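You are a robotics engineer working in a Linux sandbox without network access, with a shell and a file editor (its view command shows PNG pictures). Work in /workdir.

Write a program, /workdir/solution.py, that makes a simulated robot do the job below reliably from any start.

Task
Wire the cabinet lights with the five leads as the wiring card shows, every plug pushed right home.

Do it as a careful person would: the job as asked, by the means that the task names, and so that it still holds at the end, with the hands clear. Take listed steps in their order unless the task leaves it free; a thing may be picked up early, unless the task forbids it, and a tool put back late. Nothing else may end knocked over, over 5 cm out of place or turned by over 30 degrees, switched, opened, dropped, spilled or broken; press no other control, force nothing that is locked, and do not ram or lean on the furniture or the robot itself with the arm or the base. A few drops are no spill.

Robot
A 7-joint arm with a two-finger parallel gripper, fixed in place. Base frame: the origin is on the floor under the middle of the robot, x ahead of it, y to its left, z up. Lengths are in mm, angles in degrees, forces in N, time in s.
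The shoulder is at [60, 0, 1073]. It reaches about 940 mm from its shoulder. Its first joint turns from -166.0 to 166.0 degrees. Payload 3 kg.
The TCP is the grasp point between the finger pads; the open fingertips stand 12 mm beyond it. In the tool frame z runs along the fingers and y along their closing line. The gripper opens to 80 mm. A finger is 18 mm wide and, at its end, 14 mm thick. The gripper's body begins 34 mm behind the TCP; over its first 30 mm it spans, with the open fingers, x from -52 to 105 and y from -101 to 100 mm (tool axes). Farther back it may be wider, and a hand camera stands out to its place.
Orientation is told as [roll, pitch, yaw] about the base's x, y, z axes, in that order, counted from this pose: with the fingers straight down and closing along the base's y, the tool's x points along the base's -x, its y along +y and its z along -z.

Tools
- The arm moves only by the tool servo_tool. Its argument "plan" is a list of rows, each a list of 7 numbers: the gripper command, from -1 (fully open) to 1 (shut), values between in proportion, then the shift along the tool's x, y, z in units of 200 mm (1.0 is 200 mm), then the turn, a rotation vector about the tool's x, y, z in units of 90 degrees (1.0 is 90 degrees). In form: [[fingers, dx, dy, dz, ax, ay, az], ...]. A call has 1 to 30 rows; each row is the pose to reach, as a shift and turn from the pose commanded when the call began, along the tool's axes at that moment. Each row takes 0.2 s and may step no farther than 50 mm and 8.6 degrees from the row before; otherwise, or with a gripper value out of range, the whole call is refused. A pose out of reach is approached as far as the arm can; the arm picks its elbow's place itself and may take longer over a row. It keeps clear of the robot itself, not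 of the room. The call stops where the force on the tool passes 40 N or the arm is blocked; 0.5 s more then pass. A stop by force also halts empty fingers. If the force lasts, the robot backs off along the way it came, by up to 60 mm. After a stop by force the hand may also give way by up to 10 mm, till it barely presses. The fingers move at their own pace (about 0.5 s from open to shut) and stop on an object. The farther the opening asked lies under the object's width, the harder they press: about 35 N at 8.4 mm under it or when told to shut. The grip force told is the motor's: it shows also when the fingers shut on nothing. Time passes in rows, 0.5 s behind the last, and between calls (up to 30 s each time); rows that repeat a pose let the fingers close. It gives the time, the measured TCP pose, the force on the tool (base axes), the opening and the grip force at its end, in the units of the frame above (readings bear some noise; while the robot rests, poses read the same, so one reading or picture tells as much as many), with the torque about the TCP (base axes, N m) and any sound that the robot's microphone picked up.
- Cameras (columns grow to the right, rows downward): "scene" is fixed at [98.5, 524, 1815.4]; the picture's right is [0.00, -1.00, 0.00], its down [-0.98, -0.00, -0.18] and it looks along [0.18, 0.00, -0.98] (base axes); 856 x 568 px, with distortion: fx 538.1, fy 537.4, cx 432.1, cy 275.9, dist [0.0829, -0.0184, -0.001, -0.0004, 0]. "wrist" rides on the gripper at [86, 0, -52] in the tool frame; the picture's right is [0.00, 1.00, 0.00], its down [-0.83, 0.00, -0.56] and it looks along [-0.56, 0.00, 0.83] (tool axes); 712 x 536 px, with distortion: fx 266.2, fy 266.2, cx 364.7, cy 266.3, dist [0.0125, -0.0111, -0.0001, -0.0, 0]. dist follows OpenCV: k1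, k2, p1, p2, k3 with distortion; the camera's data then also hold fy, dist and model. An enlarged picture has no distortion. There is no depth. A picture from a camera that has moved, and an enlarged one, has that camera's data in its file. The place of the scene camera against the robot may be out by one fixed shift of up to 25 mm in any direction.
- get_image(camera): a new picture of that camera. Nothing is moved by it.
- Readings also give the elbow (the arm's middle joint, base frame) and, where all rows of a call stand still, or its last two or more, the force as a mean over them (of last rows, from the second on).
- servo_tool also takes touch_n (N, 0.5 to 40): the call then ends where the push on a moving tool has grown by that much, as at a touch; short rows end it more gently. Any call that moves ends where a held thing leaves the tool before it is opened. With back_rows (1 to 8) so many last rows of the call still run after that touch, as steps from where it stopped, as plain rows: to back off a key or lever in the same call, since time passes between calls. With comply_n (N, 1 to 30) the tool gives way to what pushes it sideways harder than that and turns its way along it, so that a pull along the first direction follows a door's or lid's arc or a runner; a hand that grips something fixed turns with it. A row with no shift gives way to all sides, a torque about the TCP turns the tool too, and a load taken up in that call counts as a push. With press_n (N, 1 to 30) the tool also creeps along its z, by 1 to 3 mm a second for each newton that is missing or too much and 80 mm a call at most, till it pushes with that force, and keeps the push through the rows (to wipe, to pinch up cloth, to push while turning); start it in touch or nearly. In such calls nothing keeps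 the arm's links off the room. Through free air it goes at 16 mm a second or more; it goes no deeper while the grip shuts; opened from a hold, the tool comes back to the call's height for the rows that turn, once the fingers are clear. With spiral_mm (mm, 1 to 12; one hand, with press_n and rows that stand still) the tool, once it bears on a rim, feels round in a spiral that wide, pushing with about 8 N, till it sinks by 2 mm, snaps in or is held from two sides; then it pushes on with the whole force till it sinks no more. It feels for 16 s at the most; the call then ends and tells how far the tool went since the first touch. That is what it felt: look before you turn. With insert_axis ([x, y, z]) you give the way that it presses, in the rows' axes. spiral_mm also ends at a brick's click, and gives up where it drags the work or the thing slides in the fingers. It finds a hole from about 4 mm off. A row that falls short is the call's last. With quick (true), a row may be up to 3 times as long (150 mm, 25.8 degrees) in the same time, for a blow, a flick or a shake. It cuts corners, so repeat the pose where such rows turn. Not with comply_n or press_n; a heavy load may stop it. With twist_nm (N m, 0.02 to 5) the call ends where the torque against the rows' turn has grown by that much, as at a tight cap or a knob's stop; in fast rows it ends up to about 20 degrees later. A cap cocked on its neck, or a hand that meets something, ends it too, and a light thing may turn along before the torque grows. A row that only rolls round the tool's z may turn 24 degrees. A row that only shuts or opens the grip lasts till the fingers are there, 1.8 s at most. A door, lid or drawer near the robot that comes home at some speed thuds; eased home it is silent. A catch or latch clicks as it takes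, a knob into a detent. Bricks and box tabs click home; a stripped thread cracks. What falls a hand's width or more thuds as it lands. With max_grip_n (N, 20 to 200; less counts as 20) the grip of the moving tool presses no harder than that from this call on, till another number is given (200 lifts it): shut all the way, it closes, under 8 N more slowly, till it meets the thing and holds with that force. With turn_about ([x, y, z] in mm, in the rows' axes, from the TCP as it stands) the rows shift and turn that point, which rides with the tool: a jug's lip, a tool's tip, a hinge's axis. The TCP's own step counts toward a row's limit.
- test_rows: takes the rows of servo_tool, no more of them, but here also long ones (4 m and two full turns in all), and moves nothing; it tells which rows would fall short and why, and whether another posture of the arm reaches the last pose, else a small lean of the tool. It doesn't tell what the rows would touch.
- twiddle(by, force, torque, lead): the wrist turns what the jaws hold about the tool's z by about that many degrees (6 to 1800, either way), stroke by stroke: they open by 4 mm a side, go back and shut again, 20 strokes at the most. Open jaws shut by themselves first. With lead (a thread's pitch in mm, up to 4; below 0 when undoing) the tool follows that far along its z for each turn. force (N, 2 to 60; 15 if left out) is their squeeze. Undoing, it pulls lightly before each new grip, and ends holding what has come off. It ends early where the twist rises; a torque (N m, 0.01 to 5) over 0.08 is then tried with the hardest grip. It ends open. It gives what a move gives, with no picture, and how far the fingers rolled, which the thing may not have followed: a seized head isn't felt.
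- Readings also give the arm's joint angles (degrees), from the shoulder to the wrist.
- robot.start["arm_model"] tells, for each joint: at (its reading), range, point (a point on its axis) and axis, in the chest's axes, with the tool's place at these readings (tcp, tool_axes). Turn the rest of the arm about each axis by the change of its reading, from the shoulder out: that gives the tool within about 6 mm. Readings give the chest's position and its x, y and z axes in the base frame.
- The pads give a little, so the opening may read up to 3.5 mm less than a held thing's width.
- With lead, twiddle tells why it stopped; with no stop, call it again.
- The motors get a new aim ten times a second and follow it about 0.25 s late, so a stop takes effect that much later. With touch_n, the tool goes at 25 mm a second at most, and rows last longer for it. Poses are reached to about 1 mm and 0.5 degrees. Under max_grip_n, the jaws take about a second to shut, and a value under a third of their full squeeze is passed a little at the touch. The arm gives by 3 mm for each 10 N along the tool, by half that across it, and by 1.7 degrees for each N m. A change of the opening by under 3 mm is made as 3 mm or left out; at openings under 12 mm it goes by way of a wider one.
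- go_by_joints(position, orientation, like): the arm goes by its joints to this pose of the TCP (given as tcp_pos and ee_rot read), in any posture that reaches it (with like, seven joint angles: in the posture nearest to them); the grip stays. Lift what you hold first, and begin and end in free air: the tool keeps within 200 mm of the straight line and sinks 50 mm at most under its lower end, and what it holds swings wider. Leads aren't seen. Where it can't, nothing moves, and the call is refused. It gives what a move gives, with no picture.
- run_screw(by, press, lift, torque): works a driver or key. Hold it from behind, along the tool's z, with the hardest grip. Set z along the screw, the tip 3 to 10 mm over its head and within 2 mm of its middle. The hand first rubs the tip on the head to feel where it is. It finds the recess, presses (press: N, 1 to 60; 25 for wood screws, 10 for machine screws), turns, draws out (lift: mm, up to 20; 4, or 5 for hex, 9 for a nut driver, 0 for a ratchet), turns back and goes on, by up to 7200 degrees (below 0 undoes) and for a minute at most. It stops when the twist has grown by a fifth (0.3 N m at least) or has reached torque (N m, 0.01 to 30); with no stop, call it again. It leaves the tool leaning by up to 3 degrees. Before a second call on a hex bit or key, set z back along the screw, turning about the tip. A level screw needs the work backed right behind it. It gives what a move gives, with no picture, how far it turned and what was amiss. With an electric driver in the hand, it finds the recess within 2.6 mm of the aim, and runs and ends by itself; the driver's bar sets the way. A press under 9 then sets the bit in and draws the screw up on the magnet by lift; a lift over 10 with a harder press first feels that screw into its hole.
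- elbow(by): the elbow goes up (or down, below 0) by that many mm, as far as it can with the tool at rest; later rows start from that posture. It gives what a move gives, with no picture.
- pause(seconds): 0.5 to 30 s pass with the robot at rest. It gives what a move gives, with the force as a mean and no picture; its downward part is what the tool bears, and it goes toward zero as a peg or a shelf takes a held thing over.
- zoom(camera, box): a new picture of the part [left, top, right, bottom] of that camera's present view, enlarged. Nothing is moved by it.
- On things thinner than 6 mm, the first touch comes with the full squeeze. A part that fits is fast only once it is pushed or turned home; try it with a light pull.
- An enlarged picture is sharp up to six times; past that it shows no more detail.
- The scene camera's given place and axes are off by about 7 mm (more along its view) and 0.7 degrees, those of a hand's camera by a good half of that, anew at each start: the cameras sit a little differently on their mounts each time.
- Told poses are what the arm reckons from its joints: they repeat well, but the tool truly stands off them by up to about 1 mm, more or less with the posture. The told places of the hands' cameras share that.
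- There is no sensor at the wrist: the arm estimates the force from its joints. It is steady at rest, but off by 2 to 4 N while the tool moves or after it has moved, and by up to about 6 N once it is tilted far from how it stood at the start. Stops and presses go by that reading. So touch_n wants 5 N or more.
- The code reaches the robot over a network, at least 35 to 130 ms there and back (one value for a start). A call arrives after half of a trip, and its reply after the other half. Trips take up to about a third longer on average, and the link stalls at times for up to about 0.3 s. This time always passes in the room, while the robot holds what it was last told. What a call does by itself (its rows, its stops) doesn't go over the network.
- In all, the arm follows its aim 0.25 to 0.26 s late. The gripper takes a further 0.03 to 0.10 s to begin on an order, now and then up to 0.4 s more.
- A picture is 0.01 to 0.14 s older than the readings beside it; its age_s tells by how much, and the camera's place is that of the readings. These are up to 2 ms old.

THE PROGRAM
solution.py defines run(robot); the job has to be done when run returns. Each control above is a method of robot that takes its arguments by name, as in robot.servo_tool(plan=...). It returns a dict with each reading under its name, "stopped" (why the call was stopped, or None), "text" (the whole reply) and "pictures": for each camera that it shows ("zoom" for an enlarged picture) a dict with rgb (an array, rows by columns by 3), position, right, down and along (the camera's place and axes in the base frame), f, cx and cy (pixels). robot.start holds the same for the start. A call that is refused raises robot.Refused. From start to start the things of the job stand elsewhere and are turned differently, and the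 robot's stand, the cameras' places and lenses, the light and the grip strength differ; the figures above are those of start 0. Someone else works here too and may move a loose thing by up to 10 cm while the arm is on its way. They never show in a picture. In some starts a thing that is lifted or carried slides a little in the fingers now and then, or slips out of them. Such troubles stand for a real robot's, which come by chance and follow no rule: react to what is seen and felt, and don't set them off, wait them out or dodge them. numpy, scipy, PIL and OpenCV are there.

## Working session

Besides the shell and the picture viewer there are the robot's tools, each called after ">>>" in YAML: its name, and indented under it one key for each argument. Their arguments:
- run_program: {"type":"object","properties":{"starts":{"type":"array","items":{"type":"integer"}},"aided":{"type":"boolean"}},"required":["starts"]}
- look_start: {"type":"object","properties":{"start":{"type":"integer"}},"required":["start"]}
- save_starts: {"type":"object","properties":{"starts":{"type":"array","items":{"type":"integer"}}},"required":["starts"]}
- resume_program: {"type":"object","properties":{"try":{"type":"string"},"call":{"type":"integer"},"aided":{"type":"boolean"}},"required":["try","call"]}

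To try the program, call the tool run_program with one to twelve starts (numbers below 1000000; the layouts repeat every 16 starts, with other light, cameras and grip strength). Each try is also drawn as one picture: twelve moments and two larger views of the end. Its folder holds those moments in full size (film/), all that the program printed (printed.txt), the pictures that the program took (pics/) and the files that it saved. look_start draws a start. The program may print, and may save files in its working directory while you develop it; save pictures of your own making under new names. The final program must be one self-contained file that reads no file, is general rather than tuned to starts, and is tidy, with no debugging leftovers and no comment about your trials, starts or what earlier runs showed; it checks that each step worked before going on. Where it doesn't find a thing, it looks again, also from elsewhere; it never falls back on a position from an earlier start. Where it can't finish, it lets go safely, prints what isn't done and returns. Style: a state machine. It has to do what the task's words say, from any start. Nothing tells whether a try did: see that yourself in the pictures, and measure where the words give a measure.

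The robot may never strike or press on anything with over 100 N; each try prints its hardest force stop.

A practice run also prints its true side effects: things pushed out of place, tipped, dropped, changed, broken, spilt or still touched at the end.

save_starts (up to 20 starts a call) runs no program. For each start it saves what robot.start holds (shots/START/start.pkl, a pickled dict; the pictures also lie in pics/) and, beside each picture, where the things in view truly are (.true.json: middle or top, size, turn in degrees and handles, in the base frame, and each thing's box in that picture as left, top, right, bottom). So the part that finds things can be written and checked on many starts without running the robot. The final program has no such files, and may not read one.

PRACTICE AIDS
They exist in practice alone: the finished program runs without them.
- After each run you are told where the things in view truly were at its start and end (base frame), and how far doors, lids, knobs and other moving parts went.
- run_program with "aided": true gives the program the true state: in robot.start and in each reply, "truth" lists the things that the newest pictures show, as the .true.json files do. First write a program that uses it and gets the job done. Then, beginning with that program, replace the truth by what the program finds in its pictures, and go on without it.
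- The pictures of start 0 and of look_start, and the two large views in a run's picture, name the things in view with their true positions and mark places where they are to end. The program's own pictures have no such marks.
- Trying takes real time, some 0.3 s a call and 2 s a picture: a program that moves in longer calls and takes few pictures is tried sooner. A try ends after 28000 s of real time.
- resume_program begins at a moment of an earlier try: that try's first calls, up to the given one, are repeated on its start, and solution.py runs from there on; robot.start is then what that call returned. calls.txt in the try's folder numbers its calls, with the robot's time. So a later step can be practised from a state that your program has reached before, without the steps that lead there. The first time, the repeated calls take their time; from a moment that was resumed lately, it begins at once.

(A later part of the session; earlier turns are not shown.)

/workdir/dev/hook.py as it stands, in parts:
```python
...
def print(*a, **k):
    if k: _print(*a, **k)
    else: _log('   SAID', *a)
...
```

View /workdir/dev/a.png

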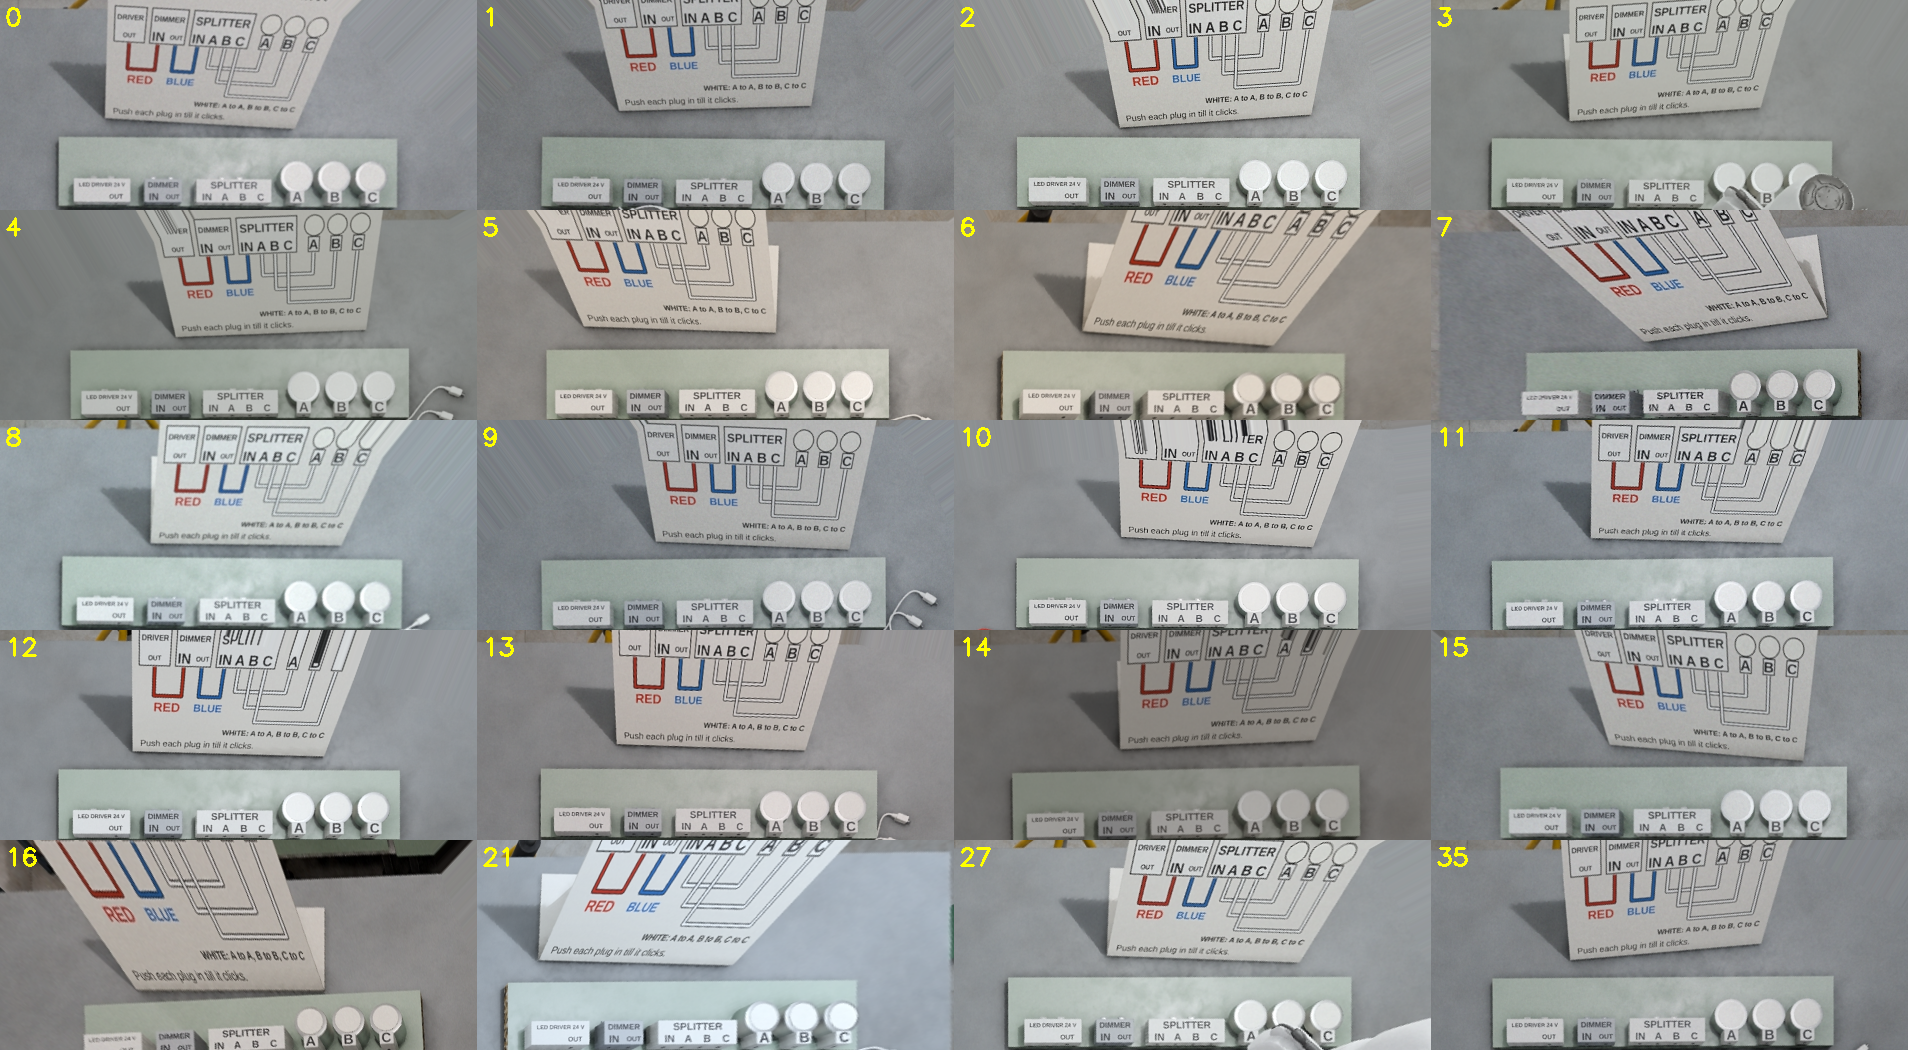

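>>> run_program:
  starts: [300000,311121,322242,333363,344484,355605,366726,377847,388968,400089,411210,422331]

```text
start 300000: the program ran to its end; ended at 512 s after 265 calls; force stops 0; side effects: none; picture: runs/030_start300000/film.png
truly, at the start (base frame, mm): red lead middle [67.0, 750.0, 743.0]; red plug middle [135.0, 739.0, 747.0], turned -124.0 degrees; red plug middle [103.0, 691.0, 747.0], turned -124.0 degrees; blue lead middle [169.0, 633.0, 743.0]; blue plug middle [238.0, 624.0, 747.0], turned -122.0 degrees; blue plug middle [207.0, 575.0, 747.0], turned -122.0 degrees; white lead middle [270.0, 565.0, 743.0]; white plug middle [344.0, 541.0, 747.0], turned -108.0 degrees; white plug middle [327.0, 486.0, 747.0], turned -108.0 degrees; white lead middle [353.0, 415.0, 743.0]; white plug middle [394.0, 327.0, 747.0], turned -164.0 degrees; white plug middle [338.0, 311.0, 747.0], turned -164.0 degrees; white lead middle [630.0, 201.0, 743.0]; white plug middle [703.0, 130.0, 747.0], turned -151.0 degrees; white plug middle [653.0, 102.0, 747.0], turned -151.0 degrees
truly, at the end (base frame, mm): red lead middle [248.0, 608.0, 767.0]; red plug middle [263.0, 680.0, 773.0], turned -45.0 degrees; red plug middle [319.0, 623.0, 773.0], turned -45.0 degrees; blue lead middle [329.0, 525.0, 767.0]; blue plug middle [348.0, 595.0, 773.0], turned -45.0 degrees; blue plug middle [399.0, 544.0, 773.0], turned -45.0 degrees; white lead middle [411.0, 417.0, 756.0]; white plug middle [426.0, 517.0, 773.0], turned -45.0 degrees; white plug middle [535.0, 408.0, 773.0], turned -45.0 degrees; white lead middle [461.0, 365.0, 756.0]; white plug middle [453.0, 490.0, 773.0], turned -45.0 degrees; white plug middle [592.0, 351.0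, 773.0], turned -45.0 degrees; white lead middle [512.0, 327.0, 760.0]; white plug middle [480.0, 463.0, 773.0], turned -45.0 degrees; white plug middle [648.0, 295.0, 773.0], turned -45.0 degrees

start 311121: the program ran to its end; ended at 495 s after 261 calls; force stops 0; side effects: none; picture: runs/030_start311121/film.png
truly, at the start (base frame, mm): red lead middle [56.0, 684.0, 743.0]; red plug middle [120.0, 656.0, 747.0], turned -138.0 degrees; red plug middle [76.0, 618.0, 747.0], turned -138.0 degrees; blue lead middle [190.0, 565.0, 743.0]; blue plug middle [233.0, 511.0, 747.0], turned -167.0 degrees; blue plug middle [177.0, 497.0, 747.0], turned -167.0 degrees; white lead middle [278.0, 413.0, 743.0]; white plug middle [379.0, 397.0, 747.0], turned -116.0 degrees; white plug middle [354.0, 345.0, 747.0], turned -116.0 degrees; white lead middle [420.0, 368.0, 743.0]; white plug middle [498.0, 330.0, 747.0], turned -141.0 degrees; white plug middle [452.0, 294.0, 747.0], turned -141.0 degrees; white lead middle [618.0, 199.0, 743.0]; white plug middle [667.0, 109.0, 747.0], turned -168.0 degrees; white plug middle [610.0, 97.0, 747.0], turned -168.0 degrees
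truly, at the end (base frame, mm): red lead middle [248.0, 538.0, 767.0]; red plug middle [263.0, 609.0, 773.0], turned -45.0 degrees; red plug middle [319.0, 553.0, 773.0], turned -45.0 degrees; blue lead middle [329.0, 454.0, 767.0]; blue plug middle [348.0, 525.0, 773.0], turned -45.0 degrees; blue plug middle [399.0, 473.0, 773.0], turned -45.0 degrees; white lead middle [417.0, 328.0, 756.0]; white plug middle [426.0, 446.0, 773.0], turned -45.0 degrees; white plug middle [535.0, 337.0, 773.0], turned -45.0 degrees; white lead middle [466.0, 299.0, 753.0]; white plug middle [453.0, 419.0, 773.0], turned -45.0 degrees; white plug middle [592.0, 281.0, 773.0], turned -45.0 degrees; white lead middle [523.0, 274.0, 755.0]; white plug middle [480.0, 392.0, 773.0], turned -45.0 degrees; white plug middle [648.0, 224.0, 773.0], turned -45.0 degrees

start 322242: the program ran to its end; ended at 555 s after 286 calls; force stops 0; side effects: none; picture: runs/030_start322242/film.png
truly, at the start (base frame, mm): red lead middle [80.0, 776.0, 743.0]; red plug middle [143.0, 748.0, 747.0], turned -139.0 degrees; red plug middle [100.0, 710.0, 747.0], turned -138.0 degrees; blue lead middle [212.0, 679.0, 743.0]; blue plug middle [262.0, 630.0, 747.0], turned -159.0 degrees; blue plug middle [208.0, 609.0, 747.0], turned -159.0 degrees; white lead middle [270.0, 567.0, 743.0]; white plug middle [363.0, 537.0, 747.0], turned -120.0 degrees; white plug middle [334.0, 487.0, 747.0], turned -120.0 degrees; white lead middle [367.0, 337.0, 743.0]; white plug middle [462.0, 299.0, 747.0], turned -128.0 degrees; white plug middle [426.0, 254.0, 747.0], turned -128.0 degrees; white lead middle [601.0, 293.0, 743.0]; white plug middle [658.0, 207.0, 747.0], turned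 -164.0 degrees; white plug middle [602.0, 192.0, 747.0], turned -164.0 degrees
truly, at the end (base frame, mm): red lead middle [248.0, 609.0, 767.0]; red plug middle [263.0, 680.0, 773.0], turned -45.0 degrees; red plug middle [319.0, 623.0, 773.0], turned -45.0 degrees; blue lead middle [331.0, 525.0, 764.0]; blue plug middle [348.0, 595.0, 773.0], turned -45.0 degrees; blue plug middle [399.0, 543.0, 773.0], turned -45.0 degrees; white lead middle [465.0, 360.0, 760.0]; white plug middle [453.0, 490.0, 773.0], turned -45.0 degrees; white plug middle [592.0, 351.0, 773.0], turned -45.0 degrees; white lead middle [416.0, 400.0, 756.0]; white plug middle [426.0, 517.0, 773.0], turned -45.0 degrees; white plug middle [535.0, 408.0, 773.0], turned -45.0 degrees; white lead middle [528.0, 358.0, 767.0]; white plug middle [480.0, 463.0, 773.0], turned -45.0 degrees; white plug middle [648.0, 295.0, 773.0], turned -46.0 degrees

start 333363: the program ran to its end; ended at 495 s after 265 calls; force stops 0; side effects: none; picture: runs/030_start333363/film.png
truly, at the start (base frame, mm): red lead middle [72.0, 519.0, 743.0]; red plug middle [140.0, 506.0, 747.0], turned -126.0 degrees; red plug middle [107.0, 458.0, 747.0], turned -125.0 degrees; blue lead middle [193.0, 546.0, 743.0]; blue plug middle [253.0, 511.0, 747.0], turned -145.0 degrees; blue plug middle [205.0, 478.0, 747.0], turned -145.0 degrees; white lead middle [308.0, 437.0, 743.0]; white plug middle [393.0, 379.0, 747.0], turned -141.0 degrees; white plug middle [348.0, 343.0, 747.0], turned -141.0 degrees; white lead middle [482.0, 320.0, 743.0]; white plug middle [554.0, 248.0, 747.0], turned -152.0 degrees; white plug middle [503.0, 221.0, 747.0], turned -152.0 degrees; white lead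 middle [680.0, 77.0, 743.0]; white plug middle [780.0, 95.0, 747.0], turned -97.0 degrees; white plug middle [773.0, 37.0, 747.0], turned -97.0 degrees
truly, at the end (base frame, mm): red lead middle [283.0, 502.0, 767.0]; red plug middle [298.0, 574.0, 773.0], turned -45.0 degrees; red plug middle [355.0, 517.0, 773.0], turned -45.0 degrees; blue lead middle [365.0, 419.0, 767.0]; blue plug middle [383.0, 489.0, 773.0], turned -45.0 degrees; blue plug middle [435.0, 438.0, 773.0], turned -45.0 degrees; white lead middle [450.0, 295.0, 756.0]; white plug middle [462.0, 411.0, 773.0], turned -45.0 degrees; white plug middle [570.0, 302.0, 773.0], turned -45.0 degrees; white lead middle [498.0, 256.0, 756.0]; white plug middle [488.0, 384.0, 773.0], turned -45.0 degrees; white plug middle [627.0, 245.0, 773.0], turned -45.0 degrees; white lead middle [549.0, 221.0, 760.0]; white plug middle [515.0, 357.0, 773.0], turned -44.0 degrees; white plug middle [684.0, 189.0, 773.0], turned -45.0 degrees

start 344484: the program ran to its end; ended at 499 s after 262 calls; force stops 0; side effects: none; picture: runs/030_start344484/film.png
truly, at the start (base frame, mm): red lead middle [38.0, 768.0, 743.0]; red plug middle [105.0, 751.0, 747.0], turned -129.0 degrees; red plug middle [69.0, 706.0, 747.0], turned -129.0 degrees; blue lead middle [204.0, 566.0, 743.0]; blue plug middle [273.0, 569.0, 747.0], turned -112.0 degrees; blue plug middle [252.0, 515.0, 747.0], turned -112.0 degrees; white lead middle [326.0, 593.0, 743.0]; white plug middle [403.0, 525.0, 747.0], turned -148.0 degrees; white plug middle [354.0, 495.0, 747.0], turned -148.0 degrees; white lead middle [341.0, 387.0, 743.0]; white plug middle [443.0, 389.0, 747.0], turned -105.0 degrees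; white plug middle [428.0, 333.0, 747.0], turned -105.0 degrees; white lead middle [721.0, 312.0, 743.0]; white plug middle [822.0, 292.0, 747.0], turned -155.0 degrees; white plug middle [769.0, 268.0, 747.0], turned -155.0 degrees
truly, at the end (base frame, mm): red lead middle [248.0, 679.0, 767.0]; red plug middle [263.0, 751.0, 773.0], turned -45.0 degrees; red plug middle [319.0, 694.0, 773.0], turned -45.0 degrees; blue lead middle [329.0, 596.0, 767.0]; blue plug middle [348.0, 666.0, 773.0], turned -45.0 degrees; blue plug middle [399.0, 614.0, 773.0], turned -45.0 degrees; white lead middle [415.0, 472.0, 756.0]; white plug middle [426.0, 587.0, 773.0], turned -45.0 degrees; white plug middle [535.0, 479.0, 773.0], turned -45.0 degrees; white lead middle [514.0, 398.0, 756.0]; white plug middle [480.0, 534.0, 773.0], turned -45.0 degrees; white plug middle [648.0, 365.0, 773.0], turned -45.0 degrees; white lead middle [491.0, 450.0, 769.0]; white plug middle [453.0, 560.0, 773.0], turned -45.0 degrees; white plug middle [592.0, 422.0, 773.0], turned -45.0 degrees

start 355605: the program ran to its end; ended at 503 s after 263 calls; force stops 0; side effects: none; picture: runs/030_start355605/film.png
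truly, at the start (base frame, mm): red lead middle [92.0, 773.0, 743.0]; red plug middle [160.0, 759.0, 747.0], turned -126.0 degrees; red plug middle [126.0, 712.0, 747.0], turned -126.0 degrees; blue lead middle [182.0, 570.0, 743.0]; blue plug middle [250.0, 556.0, 747.0], turned -127.0 degrees; blue plug middle [215.0, 509.0, 747.0], turned -127.0 degrees; white lead middle [283.0, 633.0, 743.0]; white plug middle [381.0, 605.0, 747.0], turned -123.0 degrees; white plug middle [349.0, 556.0, 747.0], turned -123.0 degrees; white lead middle [364.0, 393.0, 743.0]; white plug middle [465.0, 411.0, 747.0], turned -96.0 degrees; white plug middle [458.0, 354.0, 747.0], turned -96.0 degrees; white lead middle [716.0, 286.0, 743.0]; white plug middle [799.0, 218.0, 747.0], turned -168.0 degrees; white plug middle [742.0, 206.0, 747.0], turned -168.0 degrees
truly, at the end (base frame, mm): red lead middle [283.0, 644.0, 768.0]; red plug middle [298.0, 715.0, 774.0], turned -45.0 degrees; red plug middle [355.0, 659.0, 773.0], turned -45.0 degrees; blue lead middle [377.0, 565.0, 769.0]; blue plug middle [383.0, 631.0, 773.0], turned -45.0 degrees; blue plug middle [435.0, 579.0, 773.0], turned -45.0 degrees; white lead middle [452.0, 434.0, 757.0]; white plug middle [461.0, 552.0, 773.0], turned -45.0 degrees; white plug middle [570.0, 443.0, 773.0], turned -45.0 degrees; white lead middle [499.0, 397.0, 756.0]; white plug middle [488.0, 525.0, 773.0], turned -45.0 degrees; white plug middle [627.0, 387.0, 773.0], turned -45.0 degrees; white lead middle [553.0, 362.0, 759.0]; white plug middle [515.0, 498.0, 773.0], turned -45.0 degrees; white plug middle [684.0, 330.0, 773.0], turned -45.0 degrees

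start 366726: the program ran to its end; ended at 473 s after 256 calls; force stops 0; side effects: none; picture: runs/030_start366726/film.png
truly, at the start (base frame, mm): red lead middle [117.0, 645.0, 743.0]; red plug middle [186.0, 645.0, 747.0], turned -115.0 degrees; red plug middle [162.0, 592.0, 747.0], turned -115.0 degrees; blue lead middle [253.0, 490.0, 743.0]; blue plug middle [319.0, 467.0, 747.0], turned -135.0 degrees; blue plug middle [278.0, 425.0, 747.0], turned -135.0 degrees; white lead middle [359.0, 483.0, 743.0]; white plug middle [435.0, 414.0, 747.0], turned -149.0 degrees; white plug middle [385.0, 384.0, 747.0], turned -149.0 degrees; white lead middle [385.0, 320.0, 743.0]; white plug middle [485.0, 303.0, 747.0], turned -117.0 degrees; white plug middle [459.0, 251.0, 747.0], turned -117.0 degrees; white lead middle [612.0, 90.0, 743.0]; white plug middle [710.0, 62.0, 747.0], turned -123.0 degrees; white plug middle [679.0, 13.0, 747.0], turned -123.0 degrees
truly, at the end (base frame, mm): red lead middle [318.0, 538.0, 767.0]; red plug middle [334.0, 609.0, 773.0], turned -45.0 degrees; red plug middle [390.0, 553.0, 773.0], turned -45.0 degrees; blue lead middle [400.0, 455.0, 766.0]; blue plug middle [418.0, 524.0, 773.0], turned -45.0 degrees; blue plug middle [470.0, 473.0, 773.0], turned -45.0 degrees; white lead middle [485.0, 331.0, 756.0]; white plug middle [497.0, 446.0, 773.0], turned -45.0 degrees; white plug middle [606.0, 337.0, 773.0], turned -45.0 degrees; white lead middle [534.0, 291.0, 756.0]; white plug middle [524.0, 419.0, 773.0], turned -45.0 degrees; white plug middle [662.0, 281.0, 773.0], turned -45.0 degrees; white lead middle [583.0, 257.0, 760.0]; white plug middle [551.0, 392.0, 773.0], turned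 -45.0 degrees; white plug middle [719.0, 224.0, 773.0], turned -45.0 degrees

start 377847: the program ran to its end; ended at 490 s after 260 calls; force stops 0; side effects: none; picture: runs/030_start377847/film.png
truly, at the start (base frame, mm): red lead middle [59.0, 559.0, 743.0]; red plug middle [128.0, 552.0, 747.0], turned -121.0 degrees; red plug middle [98.0, 502.0, 747.0], turned -121.0 degrees; blue lead middle [153.0, 376.0, 743.0]; blue plug middle [220.0, 358.0, 747.0], turned -130.0 degrees; blue plug middle [183.0, 313.0, 747.0], turned -130.0 degrees; white lead middle [305.0, 460.0, 743.0]; white plug middle [374.0, 381.0, 747.0], turned -161.0 degrees; white plug middle [319.0, 362.0, 747.0], turned -161.0 degrees; white lead middle [435.0, 248.0, 743.0]; white plug middle [503.0, 172.0, 747.0], turned -155.0 degrees; white plug middle [450.0, 147.0, 747.0], turned -155.0 degrees; white lead middle [476.0, 26.0, 743.0]; white plug middle [578.0, 32.0, 747.0], turned -103.0 degrees; white plug middle [564.0, -25.0, 747.0], turned -103.0 degrees
truly, at the end (base frame, mm): red lead middle [248.0, 467.0, 765.0]; red plug middle [263.0, 539.0, 773.0], turned -45.0 degrees; red plug middle [319.0, 482.0, 772.0], turned -45.0 degrees; blue lead middle [329.0, 384.0, 767.0]; blue plug middle [348.0, 454.0, 773.0], turned -45.0 degrees; blue plug middle [399.0, 402.0, 773.0], turned -45.0 degrees; white lead middle [419.0, 255.0, 756.0]; white plug middle [426.0, 375.0, 773.0], turned -45.0 degrees; white plug middle [535.0, 266.0, 773.0], turned -45.0 degrees; white lead middle [463.0, 220.0, 756.0]; white plug middle [453.0, 348.0, 773.0], turned -45.0 degrees; white plug middle [592.0, 210.0, 773.0], turned -45.0 degrees; white lead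 middle [512.0, 186.0, 760.0]; white plug middle [480.0, 321.0, 773.0], turned -45.0 degrees; white plug middle [648.0, 153.0, 773.0], turned -45.0 degrees

start 388968: the program ran to its end; ended at 502 s after 260 calls; force stops 0; side effects: none; picture: runs/030_start388968/film.png
truly, at the start (base frame, mm): red lead middle [88.0, 662.0, 743.0]; red plug middle [151.0, 633.0, 747.0], turned -139.0 degrees; red plug middle [107.0, 595.0, 747.0], turned -139.0 degrees; blue lead middle [247.0, 479.0, 743.0]; blue plug middle [314.0, 457.0, 747.0], turned -133.0 degrees; blue plug middle [274.0, 415.0, 747.0], turned -133.0 degrees; white lead middle [335.0, 496.0, 743.0]; white plug middle [414.0, 435.0, 747.0], turned -141.0 degrees; white plug middle [369.0, 398.0, 747.0], turned -141.0 degrees; white lead middle [452.0, 283.0, 743.0]; white plug middle [554.0, 290.0, 747.0], turned -103.0 degrees; white plug middle [541.0, 233.0, 747.0], turned -103.0 degrees; white lead middle [691.0, 190.0, 743.0]; white plug middle [793.0, 197.0, 747.0], turned -103.0 degrees; white plug middle [780.0, 141.0, 747.0], turned -103.0 degrees
truly, at the end (base frame, mm): red lead middle [283.0, 573.0, 767.0]; red plug middle [298.0, 645.0, 773.0], turned -45.0 degrees; red plug middle [355.0, 588.0, 773.0], turned -45.0 degrees; blue lead middle [365.0, 490.0, 767.0]; blue plug middle [383.0, 560.0, 773.0], turned -45.0 degrees; blue plug middle [435.0, 508.0, 773.0], turned -45.0 degrees; white lead middle [448.0, 369.0, 756.0]; white plug middle [462.0, 481.0, 773.0], turned -45.0 degrees; white plug middle [570.0, 372.0, 773.0], turned -45.0 degrees; white lead middle [498.0, 326.0, 756.0]; white plug middle [488.0, 454.0, 773.0], turned -45.0 degrees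; white plug middle [627.0, 316.0, 773.0], turned -46.0 degrees; white lead middle [548.0, 292.0, 760.0]; white plug middle [515.0, 427.0, 773.0], turned -44.0 degrees; white plug middle [683.0, 259.0, 773.0], turned -45.0 degrees

start 400089: the program ran to its end; ended at 565 s after 287 calls; force stops 0; side effects: none; picture: runs/030_start400089/film.png
truly, at the start (base frame, mm): red lead middle [81.0, 626.0, 743.0]; red plug middle [147.0, 605.0, 747.0], turned -133.0 degrees; red plug middle [107.0, 562.0, 747.0], turned -133.0 degrees; blue lead middle [255.0, 492.0, 743.0]; blue plug middle [319.0, 464.0, 747.0], turned -139.0 degrees; blue plug middle [276.0, 425.0, 747.0], turned -139.0 degrees; white lead middle [328.0, 521.0, 743.0]; white plug middle [419.0, 475.0, 747.0], turned -134.0 degrees; white plug middle [379.0, 433.0, 747.0], turned -134.0 degrees; white lead middle [470.0, 284.0, 743.0]; white plug middle [572.0, 285.0, 747.0], turned -106.0 degrees; white plug middle [556.0, 230.0, 747.0], turned -106.0 degrees; white lead middle [765.0, 211.0, 744.0]; white plug middle [855.0, 194.0, 747.0], turned -168.0 degrees; white plug middle [798.0, 182.0, 747.0], turned -168.0 degrees
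truly, at the end (base frame, mm): red lead middle [310.0, 602.0, 758.0]; red plug middle [355.0, 588.0, 773.0], turned -45.0 degrees; red plug middle [298.0, 645.0, 773.0], turned -45.0 degrees; blue lead middle [365.0, 490.0, 767.0]; blue plug middle [383.0, 560.0, 773.0], turned -45.0 degrees; blue plug middle [435.0, 508.0, 773.0], turned -45.0 degrees; white lead middle [470.0, 372.0, 759.0]; white plug middle [462.0, 481.0, 773.0], turned -45.0 degrees; white plug middle [570.0, 372.0, 773.0], turned -45.0 degrees; white lead middle [499.0, 327.0, 756.0]; white plug middle [488.0, 454.0, 773.0], turned -44.0 degrees; white plug middle [627.0, 316.0, 773.0], turned -45.0 degrees; white lead middle [557.0, 293.0, 759.0]; white plug middle [515.0, 428.0, 773.0], turned -45.0 degrees; white plug middle [684.0, 259.0, 773.0], turned -45.0 degrees

start 411210: the program ran to its end; ended at 544 s after 287 calls; force stops 0; side effects: none; picture: runs/030_start411210/film.png
truly, at the start (base frame, mm): red lead middle [215.0, 769.0, 743.0]; red plug middle [268.0, 725.0, 747.0], turned -155.0 degrees; red plug middle [216.0, 700.0, 747.0], turned -155.0 degrees; blue lead middle [257.0, 492.0, 743.0]; blue plug middle [325.0, 477.0, 747.0], turned -127.0 degrees; blue plug middle [289.0, 431.0, 747.0], turned -127.0 degrees; white lead middle [399.0, 564.0, 743.0]; white plug middle [475.0, 496.0, 747.0], turned -149.0 degrees; white plug middle [425.0, 466.0, 747.0], turned -149.0 degrees; white lead middle [554.0, 392.0, 743.0]; white plug middle [602.0, 302.0, 747.0], turned -169.0 degrees; white plug middle [545.0, 291.0, 747.0], turned -169.0 degrees; white lead middle [672.0, 244.0, 743.0]; white plug middle [769.0, 212.0, 747.0], turned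 -125.0 degrees; white plug middle [735.0, 164.0, 747.0], turned -125.0 degrees
truly, at the end (base frame, mm): red lead middle [376.0, 574.0, 760.0]; red plug middle [369.0, 645.0, 773.0], turned 135.0 degrees; red plug middle [425.0, 588.0, 773.0], turned -45.0 degrees; blue lead middle [448.0, 494.0, 768.0]; blue plug middle [454.0, 560.0, 773.0], turned -45.0 degrees; blue plug middle [505.0, 508.0, 773.0], turned -45.0 degrees; white lead middle [590.0, 336.0, 760.0]; white plug middle [559.0, 454.0, 773.0], turned -45.0 degrees; white plug middle [698.0, 316.0, 773.0], turned -45.0 degrees; white lead middle [520.0, 367.0, 756.0]; white plug middle [532.0, 481.0, 773.0], turned -45.0 degrees; white plug middle [641.0, 372.0, 773.0], turned -45.0 degrees; white lead middle [634.0, 325.0, 768.0]; white plug middle [586.0, 428.0, 773.0], turned -45.0 degrees; white plug middle [754.0, 260.0, 773.0], turned -47.0 degrees

start 422331: the program ran to its end; ended at 496 s after 268 calls; force stops 0; side effects: none; picture: runs/030_start422331/film.png
truly, at the start (base frame, mm): red lead middle [-17.0, 622.0, 743.0]; red plug middle [50.0, 636.0, 747.0], turned -103.0 degrees; red plug middle [38.0, 580.0, 747.0], turned -103.0 degrees; blue lead middle [164.0, 460.0, 743.0]; blue plug middle [234.0, 464.0, 747.0], turned -112.0 degrees; blue plug middle [213.0, 410.0, 747.0], turned -112.0 degrees; white lead middle [254.0, 512.0, 743.0]; white plug middle [344.0, 463.0, 747.0], turned -135.0 degrees; white plug middle [302.0, 422.0, 747.0], turned -135.0 degrees; white lead middle [379.0, 321.0, 743.0]; white plug middle [477.0, 295.0, 747.0], turned -122.0 degrees; white plug middle [447.0, 245.0, 747.0], turned -122.0 degrees; white lead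 middle [448.0, 136.0, 743.0]; white plug middle [550.0, 140.0, 747.0], turned -105.0 degrees; white plug middle [535.0, 84.0, 747.0], turned -105.0 degrees; wiring card middle [656.0, 643.0, 873.0], turned -47.0 degrees
truly, at the end (base frame, mm): red lead middle [212.0, 573.0, 767.0]; red plug middle [228.0, 645.0, 773.0], turned -45.0 degrees; red plug middle [284.0, 588.0, 773.0], turned -45.0 degrees; blue lead middle [294.0, 490.0, 768.0]; blue plug middle [312.0, 560.0, 773.0], turned -45.0 degrees; blue plug middle [364.0, 508.0, 773.0], turned -45.0 degrees; white lead middle [400.0, 374.0, 757.0]; white plug middle [391.0, 481.0, 773.0], turned -45.0 degrees; white plug middle [500.0, 372.0, 773.0], turned -45.0 degrees; white lead middle [428.0, 327.0, 756.0]; white plug middle [418.0, 454.0, 773.0], turned -45.0 degrees; white plug middle [556.0, 316.0, 773.0], turned -45.0 degrees; white lead middle [476.0, 292.0, 759.0]; white plug middle [445.0, 427.0, 773.0], turned -45.0 degrees; white plug middle [613.0, 259.0, 773.0], turned -46.0 degrees
```

```bash
cd /workdir && for d in runs/030_*; do echo "$d: $(cat $d/printed.txt | tr '\n' '|')"; done; ls runs/030_start411210 runs/030_start411210/film; python - <<'E'
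import glob
from PIL import Image, ImageDraw
ds=sorted(glob.glob('/workdir/runs/030_*'))
W=Image.new('RGB',(1920,4*330))
for i,d in enumerate(ds):
    z=sorted(glob.glob(d+'/pics/*_zoom.png'),key=lambda s:int(s.split('/')[-1].split('_')[0]))
    print(d,[s.split('/')[-1] for s in z[-6:]],Image.open(z[-1]).size)
E
```

```text
runs/030_start300000: 
runs/030_start311121: 
runs/030_start322242: 
runs/030_start333363: 
runs/030_start344484: 
runs/030_start355605: 
runs/030_start366726: 
runs/030_start377847: 
runs/030_start388968: 
runs/030_start400089: 
runs/030_start411210: 
runs/030_start422331: 
runs/030_start411210:
calls.txt
film
film.png
pics
printed.txt
solution.py

runs/030_start411210/film:
00_0s.png
01_26s.png
02_62s.png
03_79s.png
04_103s.png
05_132s.png
06_180s.png
07_236s.png
08_303s.png
09_365s.png
10_456s.png
11_544s.png
/workdir/runs/030_start300000 ['284_zoom.png', '287_zoom.png', '291_zoom.png', '294_zoom.png', '297_zoom.png', '300_zoom.png'] (712, 539)
/workdir/runs/030_start311121 ['281_zoom.png', '284_zoom.png', '288_zoom.png', '291_zoom.png', '294_zoom.png', '297_zoom.png'] (712, 539)
/workdir/runs/030_start322242 ['307_zoom.png', '310_zoom.png', '313_zoom.png', '316_zoom.png', '319_zoom.png', '322_zoom.png'] (712, 539)
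/workdir/runs/030_start333363 ['286_zoom.png', '289_zoom.png', '292_zoom.png', '295_zoom.png', '299_zoom.png', '302_zoom.png'] (712, 539)
/workdir/runs/030_start344484 ['281_zoom.png', '284_zoom.png', '288_zoom.png', '291_zoom.png', '294_zoom.png', '298_zoom.png'] (712, 539)
/workdir/runs/030_start355605 ['283_zoom.png', '286_zoom.png', '289_zoom.png', '292_zoom.png', '295_zoom.png', '298_zoom.png'] (712, 539)
/workdir/runs/030_start366726 ['274_zoom.png', '277_zoom.png', '280_zoom.png', '283_zoom.png', '287_zoom.png', '291_zoom.png'] (712, 539)
/workdir/runs/030_start377847 ['279_zoom.png', '282_zoom.png', '286_zoom.png', '289_zoom.png', '292_zoom.png', '295_zoom.png'] (712, 539)
/workdir/runs/030_start388968 ['280_zoom.png', '283_zoom.png', '286_zoom.png', '289_zoom.png', '293_zoom.png', '296_zoom.png'] (712, 539)
/workdir/runs/030_start400089 ['310_zoom.png', '311_zoom.png', '314_zoom.png', '317_zoom.png', '322_zoom.png', '325_zoom.png'] (712, 539)
/workdir/runs/030_start411210 ['310_zoom.png', '313_zoom.png', '316_zoom.png', '319_zoom.png', '322_zoom.png', '326_zoom.png'] (712, 539)
/workdir/runs/030_start422331 ['288_zoom.png', '291_zoom.png', '295_zoom.png', '298_zoom.png', '301_zoom.png', '304_zoom.png'] (712, 539)
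```

View /workdir/runs/030_start411210/film.png

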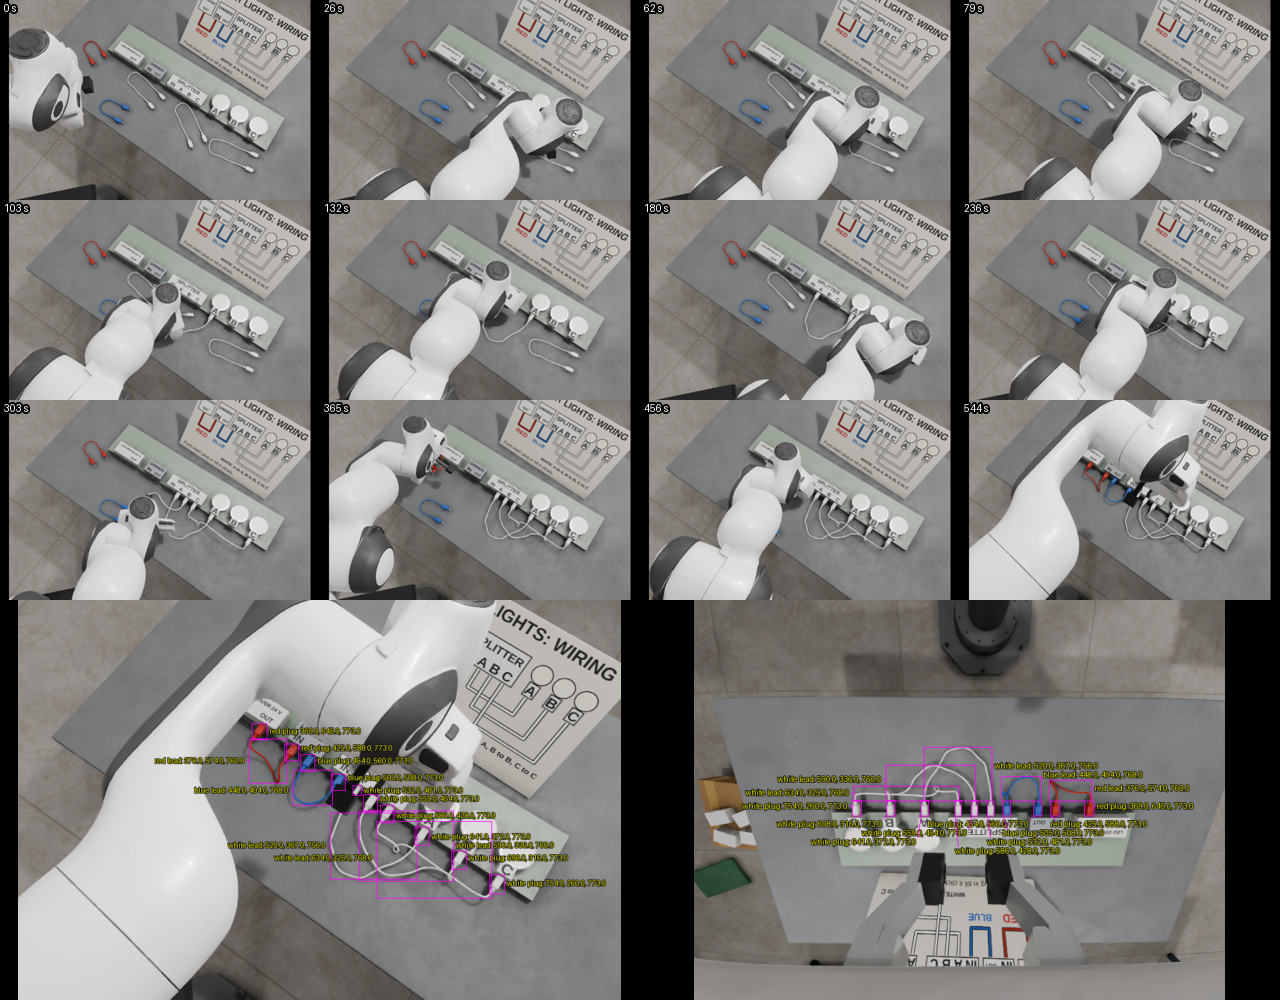

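```bash
cd /workdir && cat > dev/close.py <<'E'
import glob,sys
from PIL import Image, ImageDraw
ds=sorted(glob.glob('/workdir/runs/'+sys.argv[1]))
N=6; w,h=320,170
W=Image.new('RGB',(N*w,len(ds)*h))
for i,d in enumerate(ds):
    z=sorted(glob.glob(d+'/pics/*_zoom.png'),key=lambda s:int(s.split('/')[-1].split('_')[0]))[-N:]
    for k,f in enumerate(z):
        m=Image.open(f).convert('RGB').resize((w,int(w*539/712)),Image.LANCZOS)
        W.paste(m.crop((0,35,w,35+h)),(k*w,i*h))
    ImageDraw.Draw(W).text((3,i*h+3),d.split('start')[1],fill=(255,255,0))
W.crop((0,0,N*w,6*h)).save('/workdir/dev/a.png'); W.crop((0,6*h,N*w,12*h)).save('/workdir/dev/b.png')
E
python dev/close.py '030_*'
```

```text
(no output)
```

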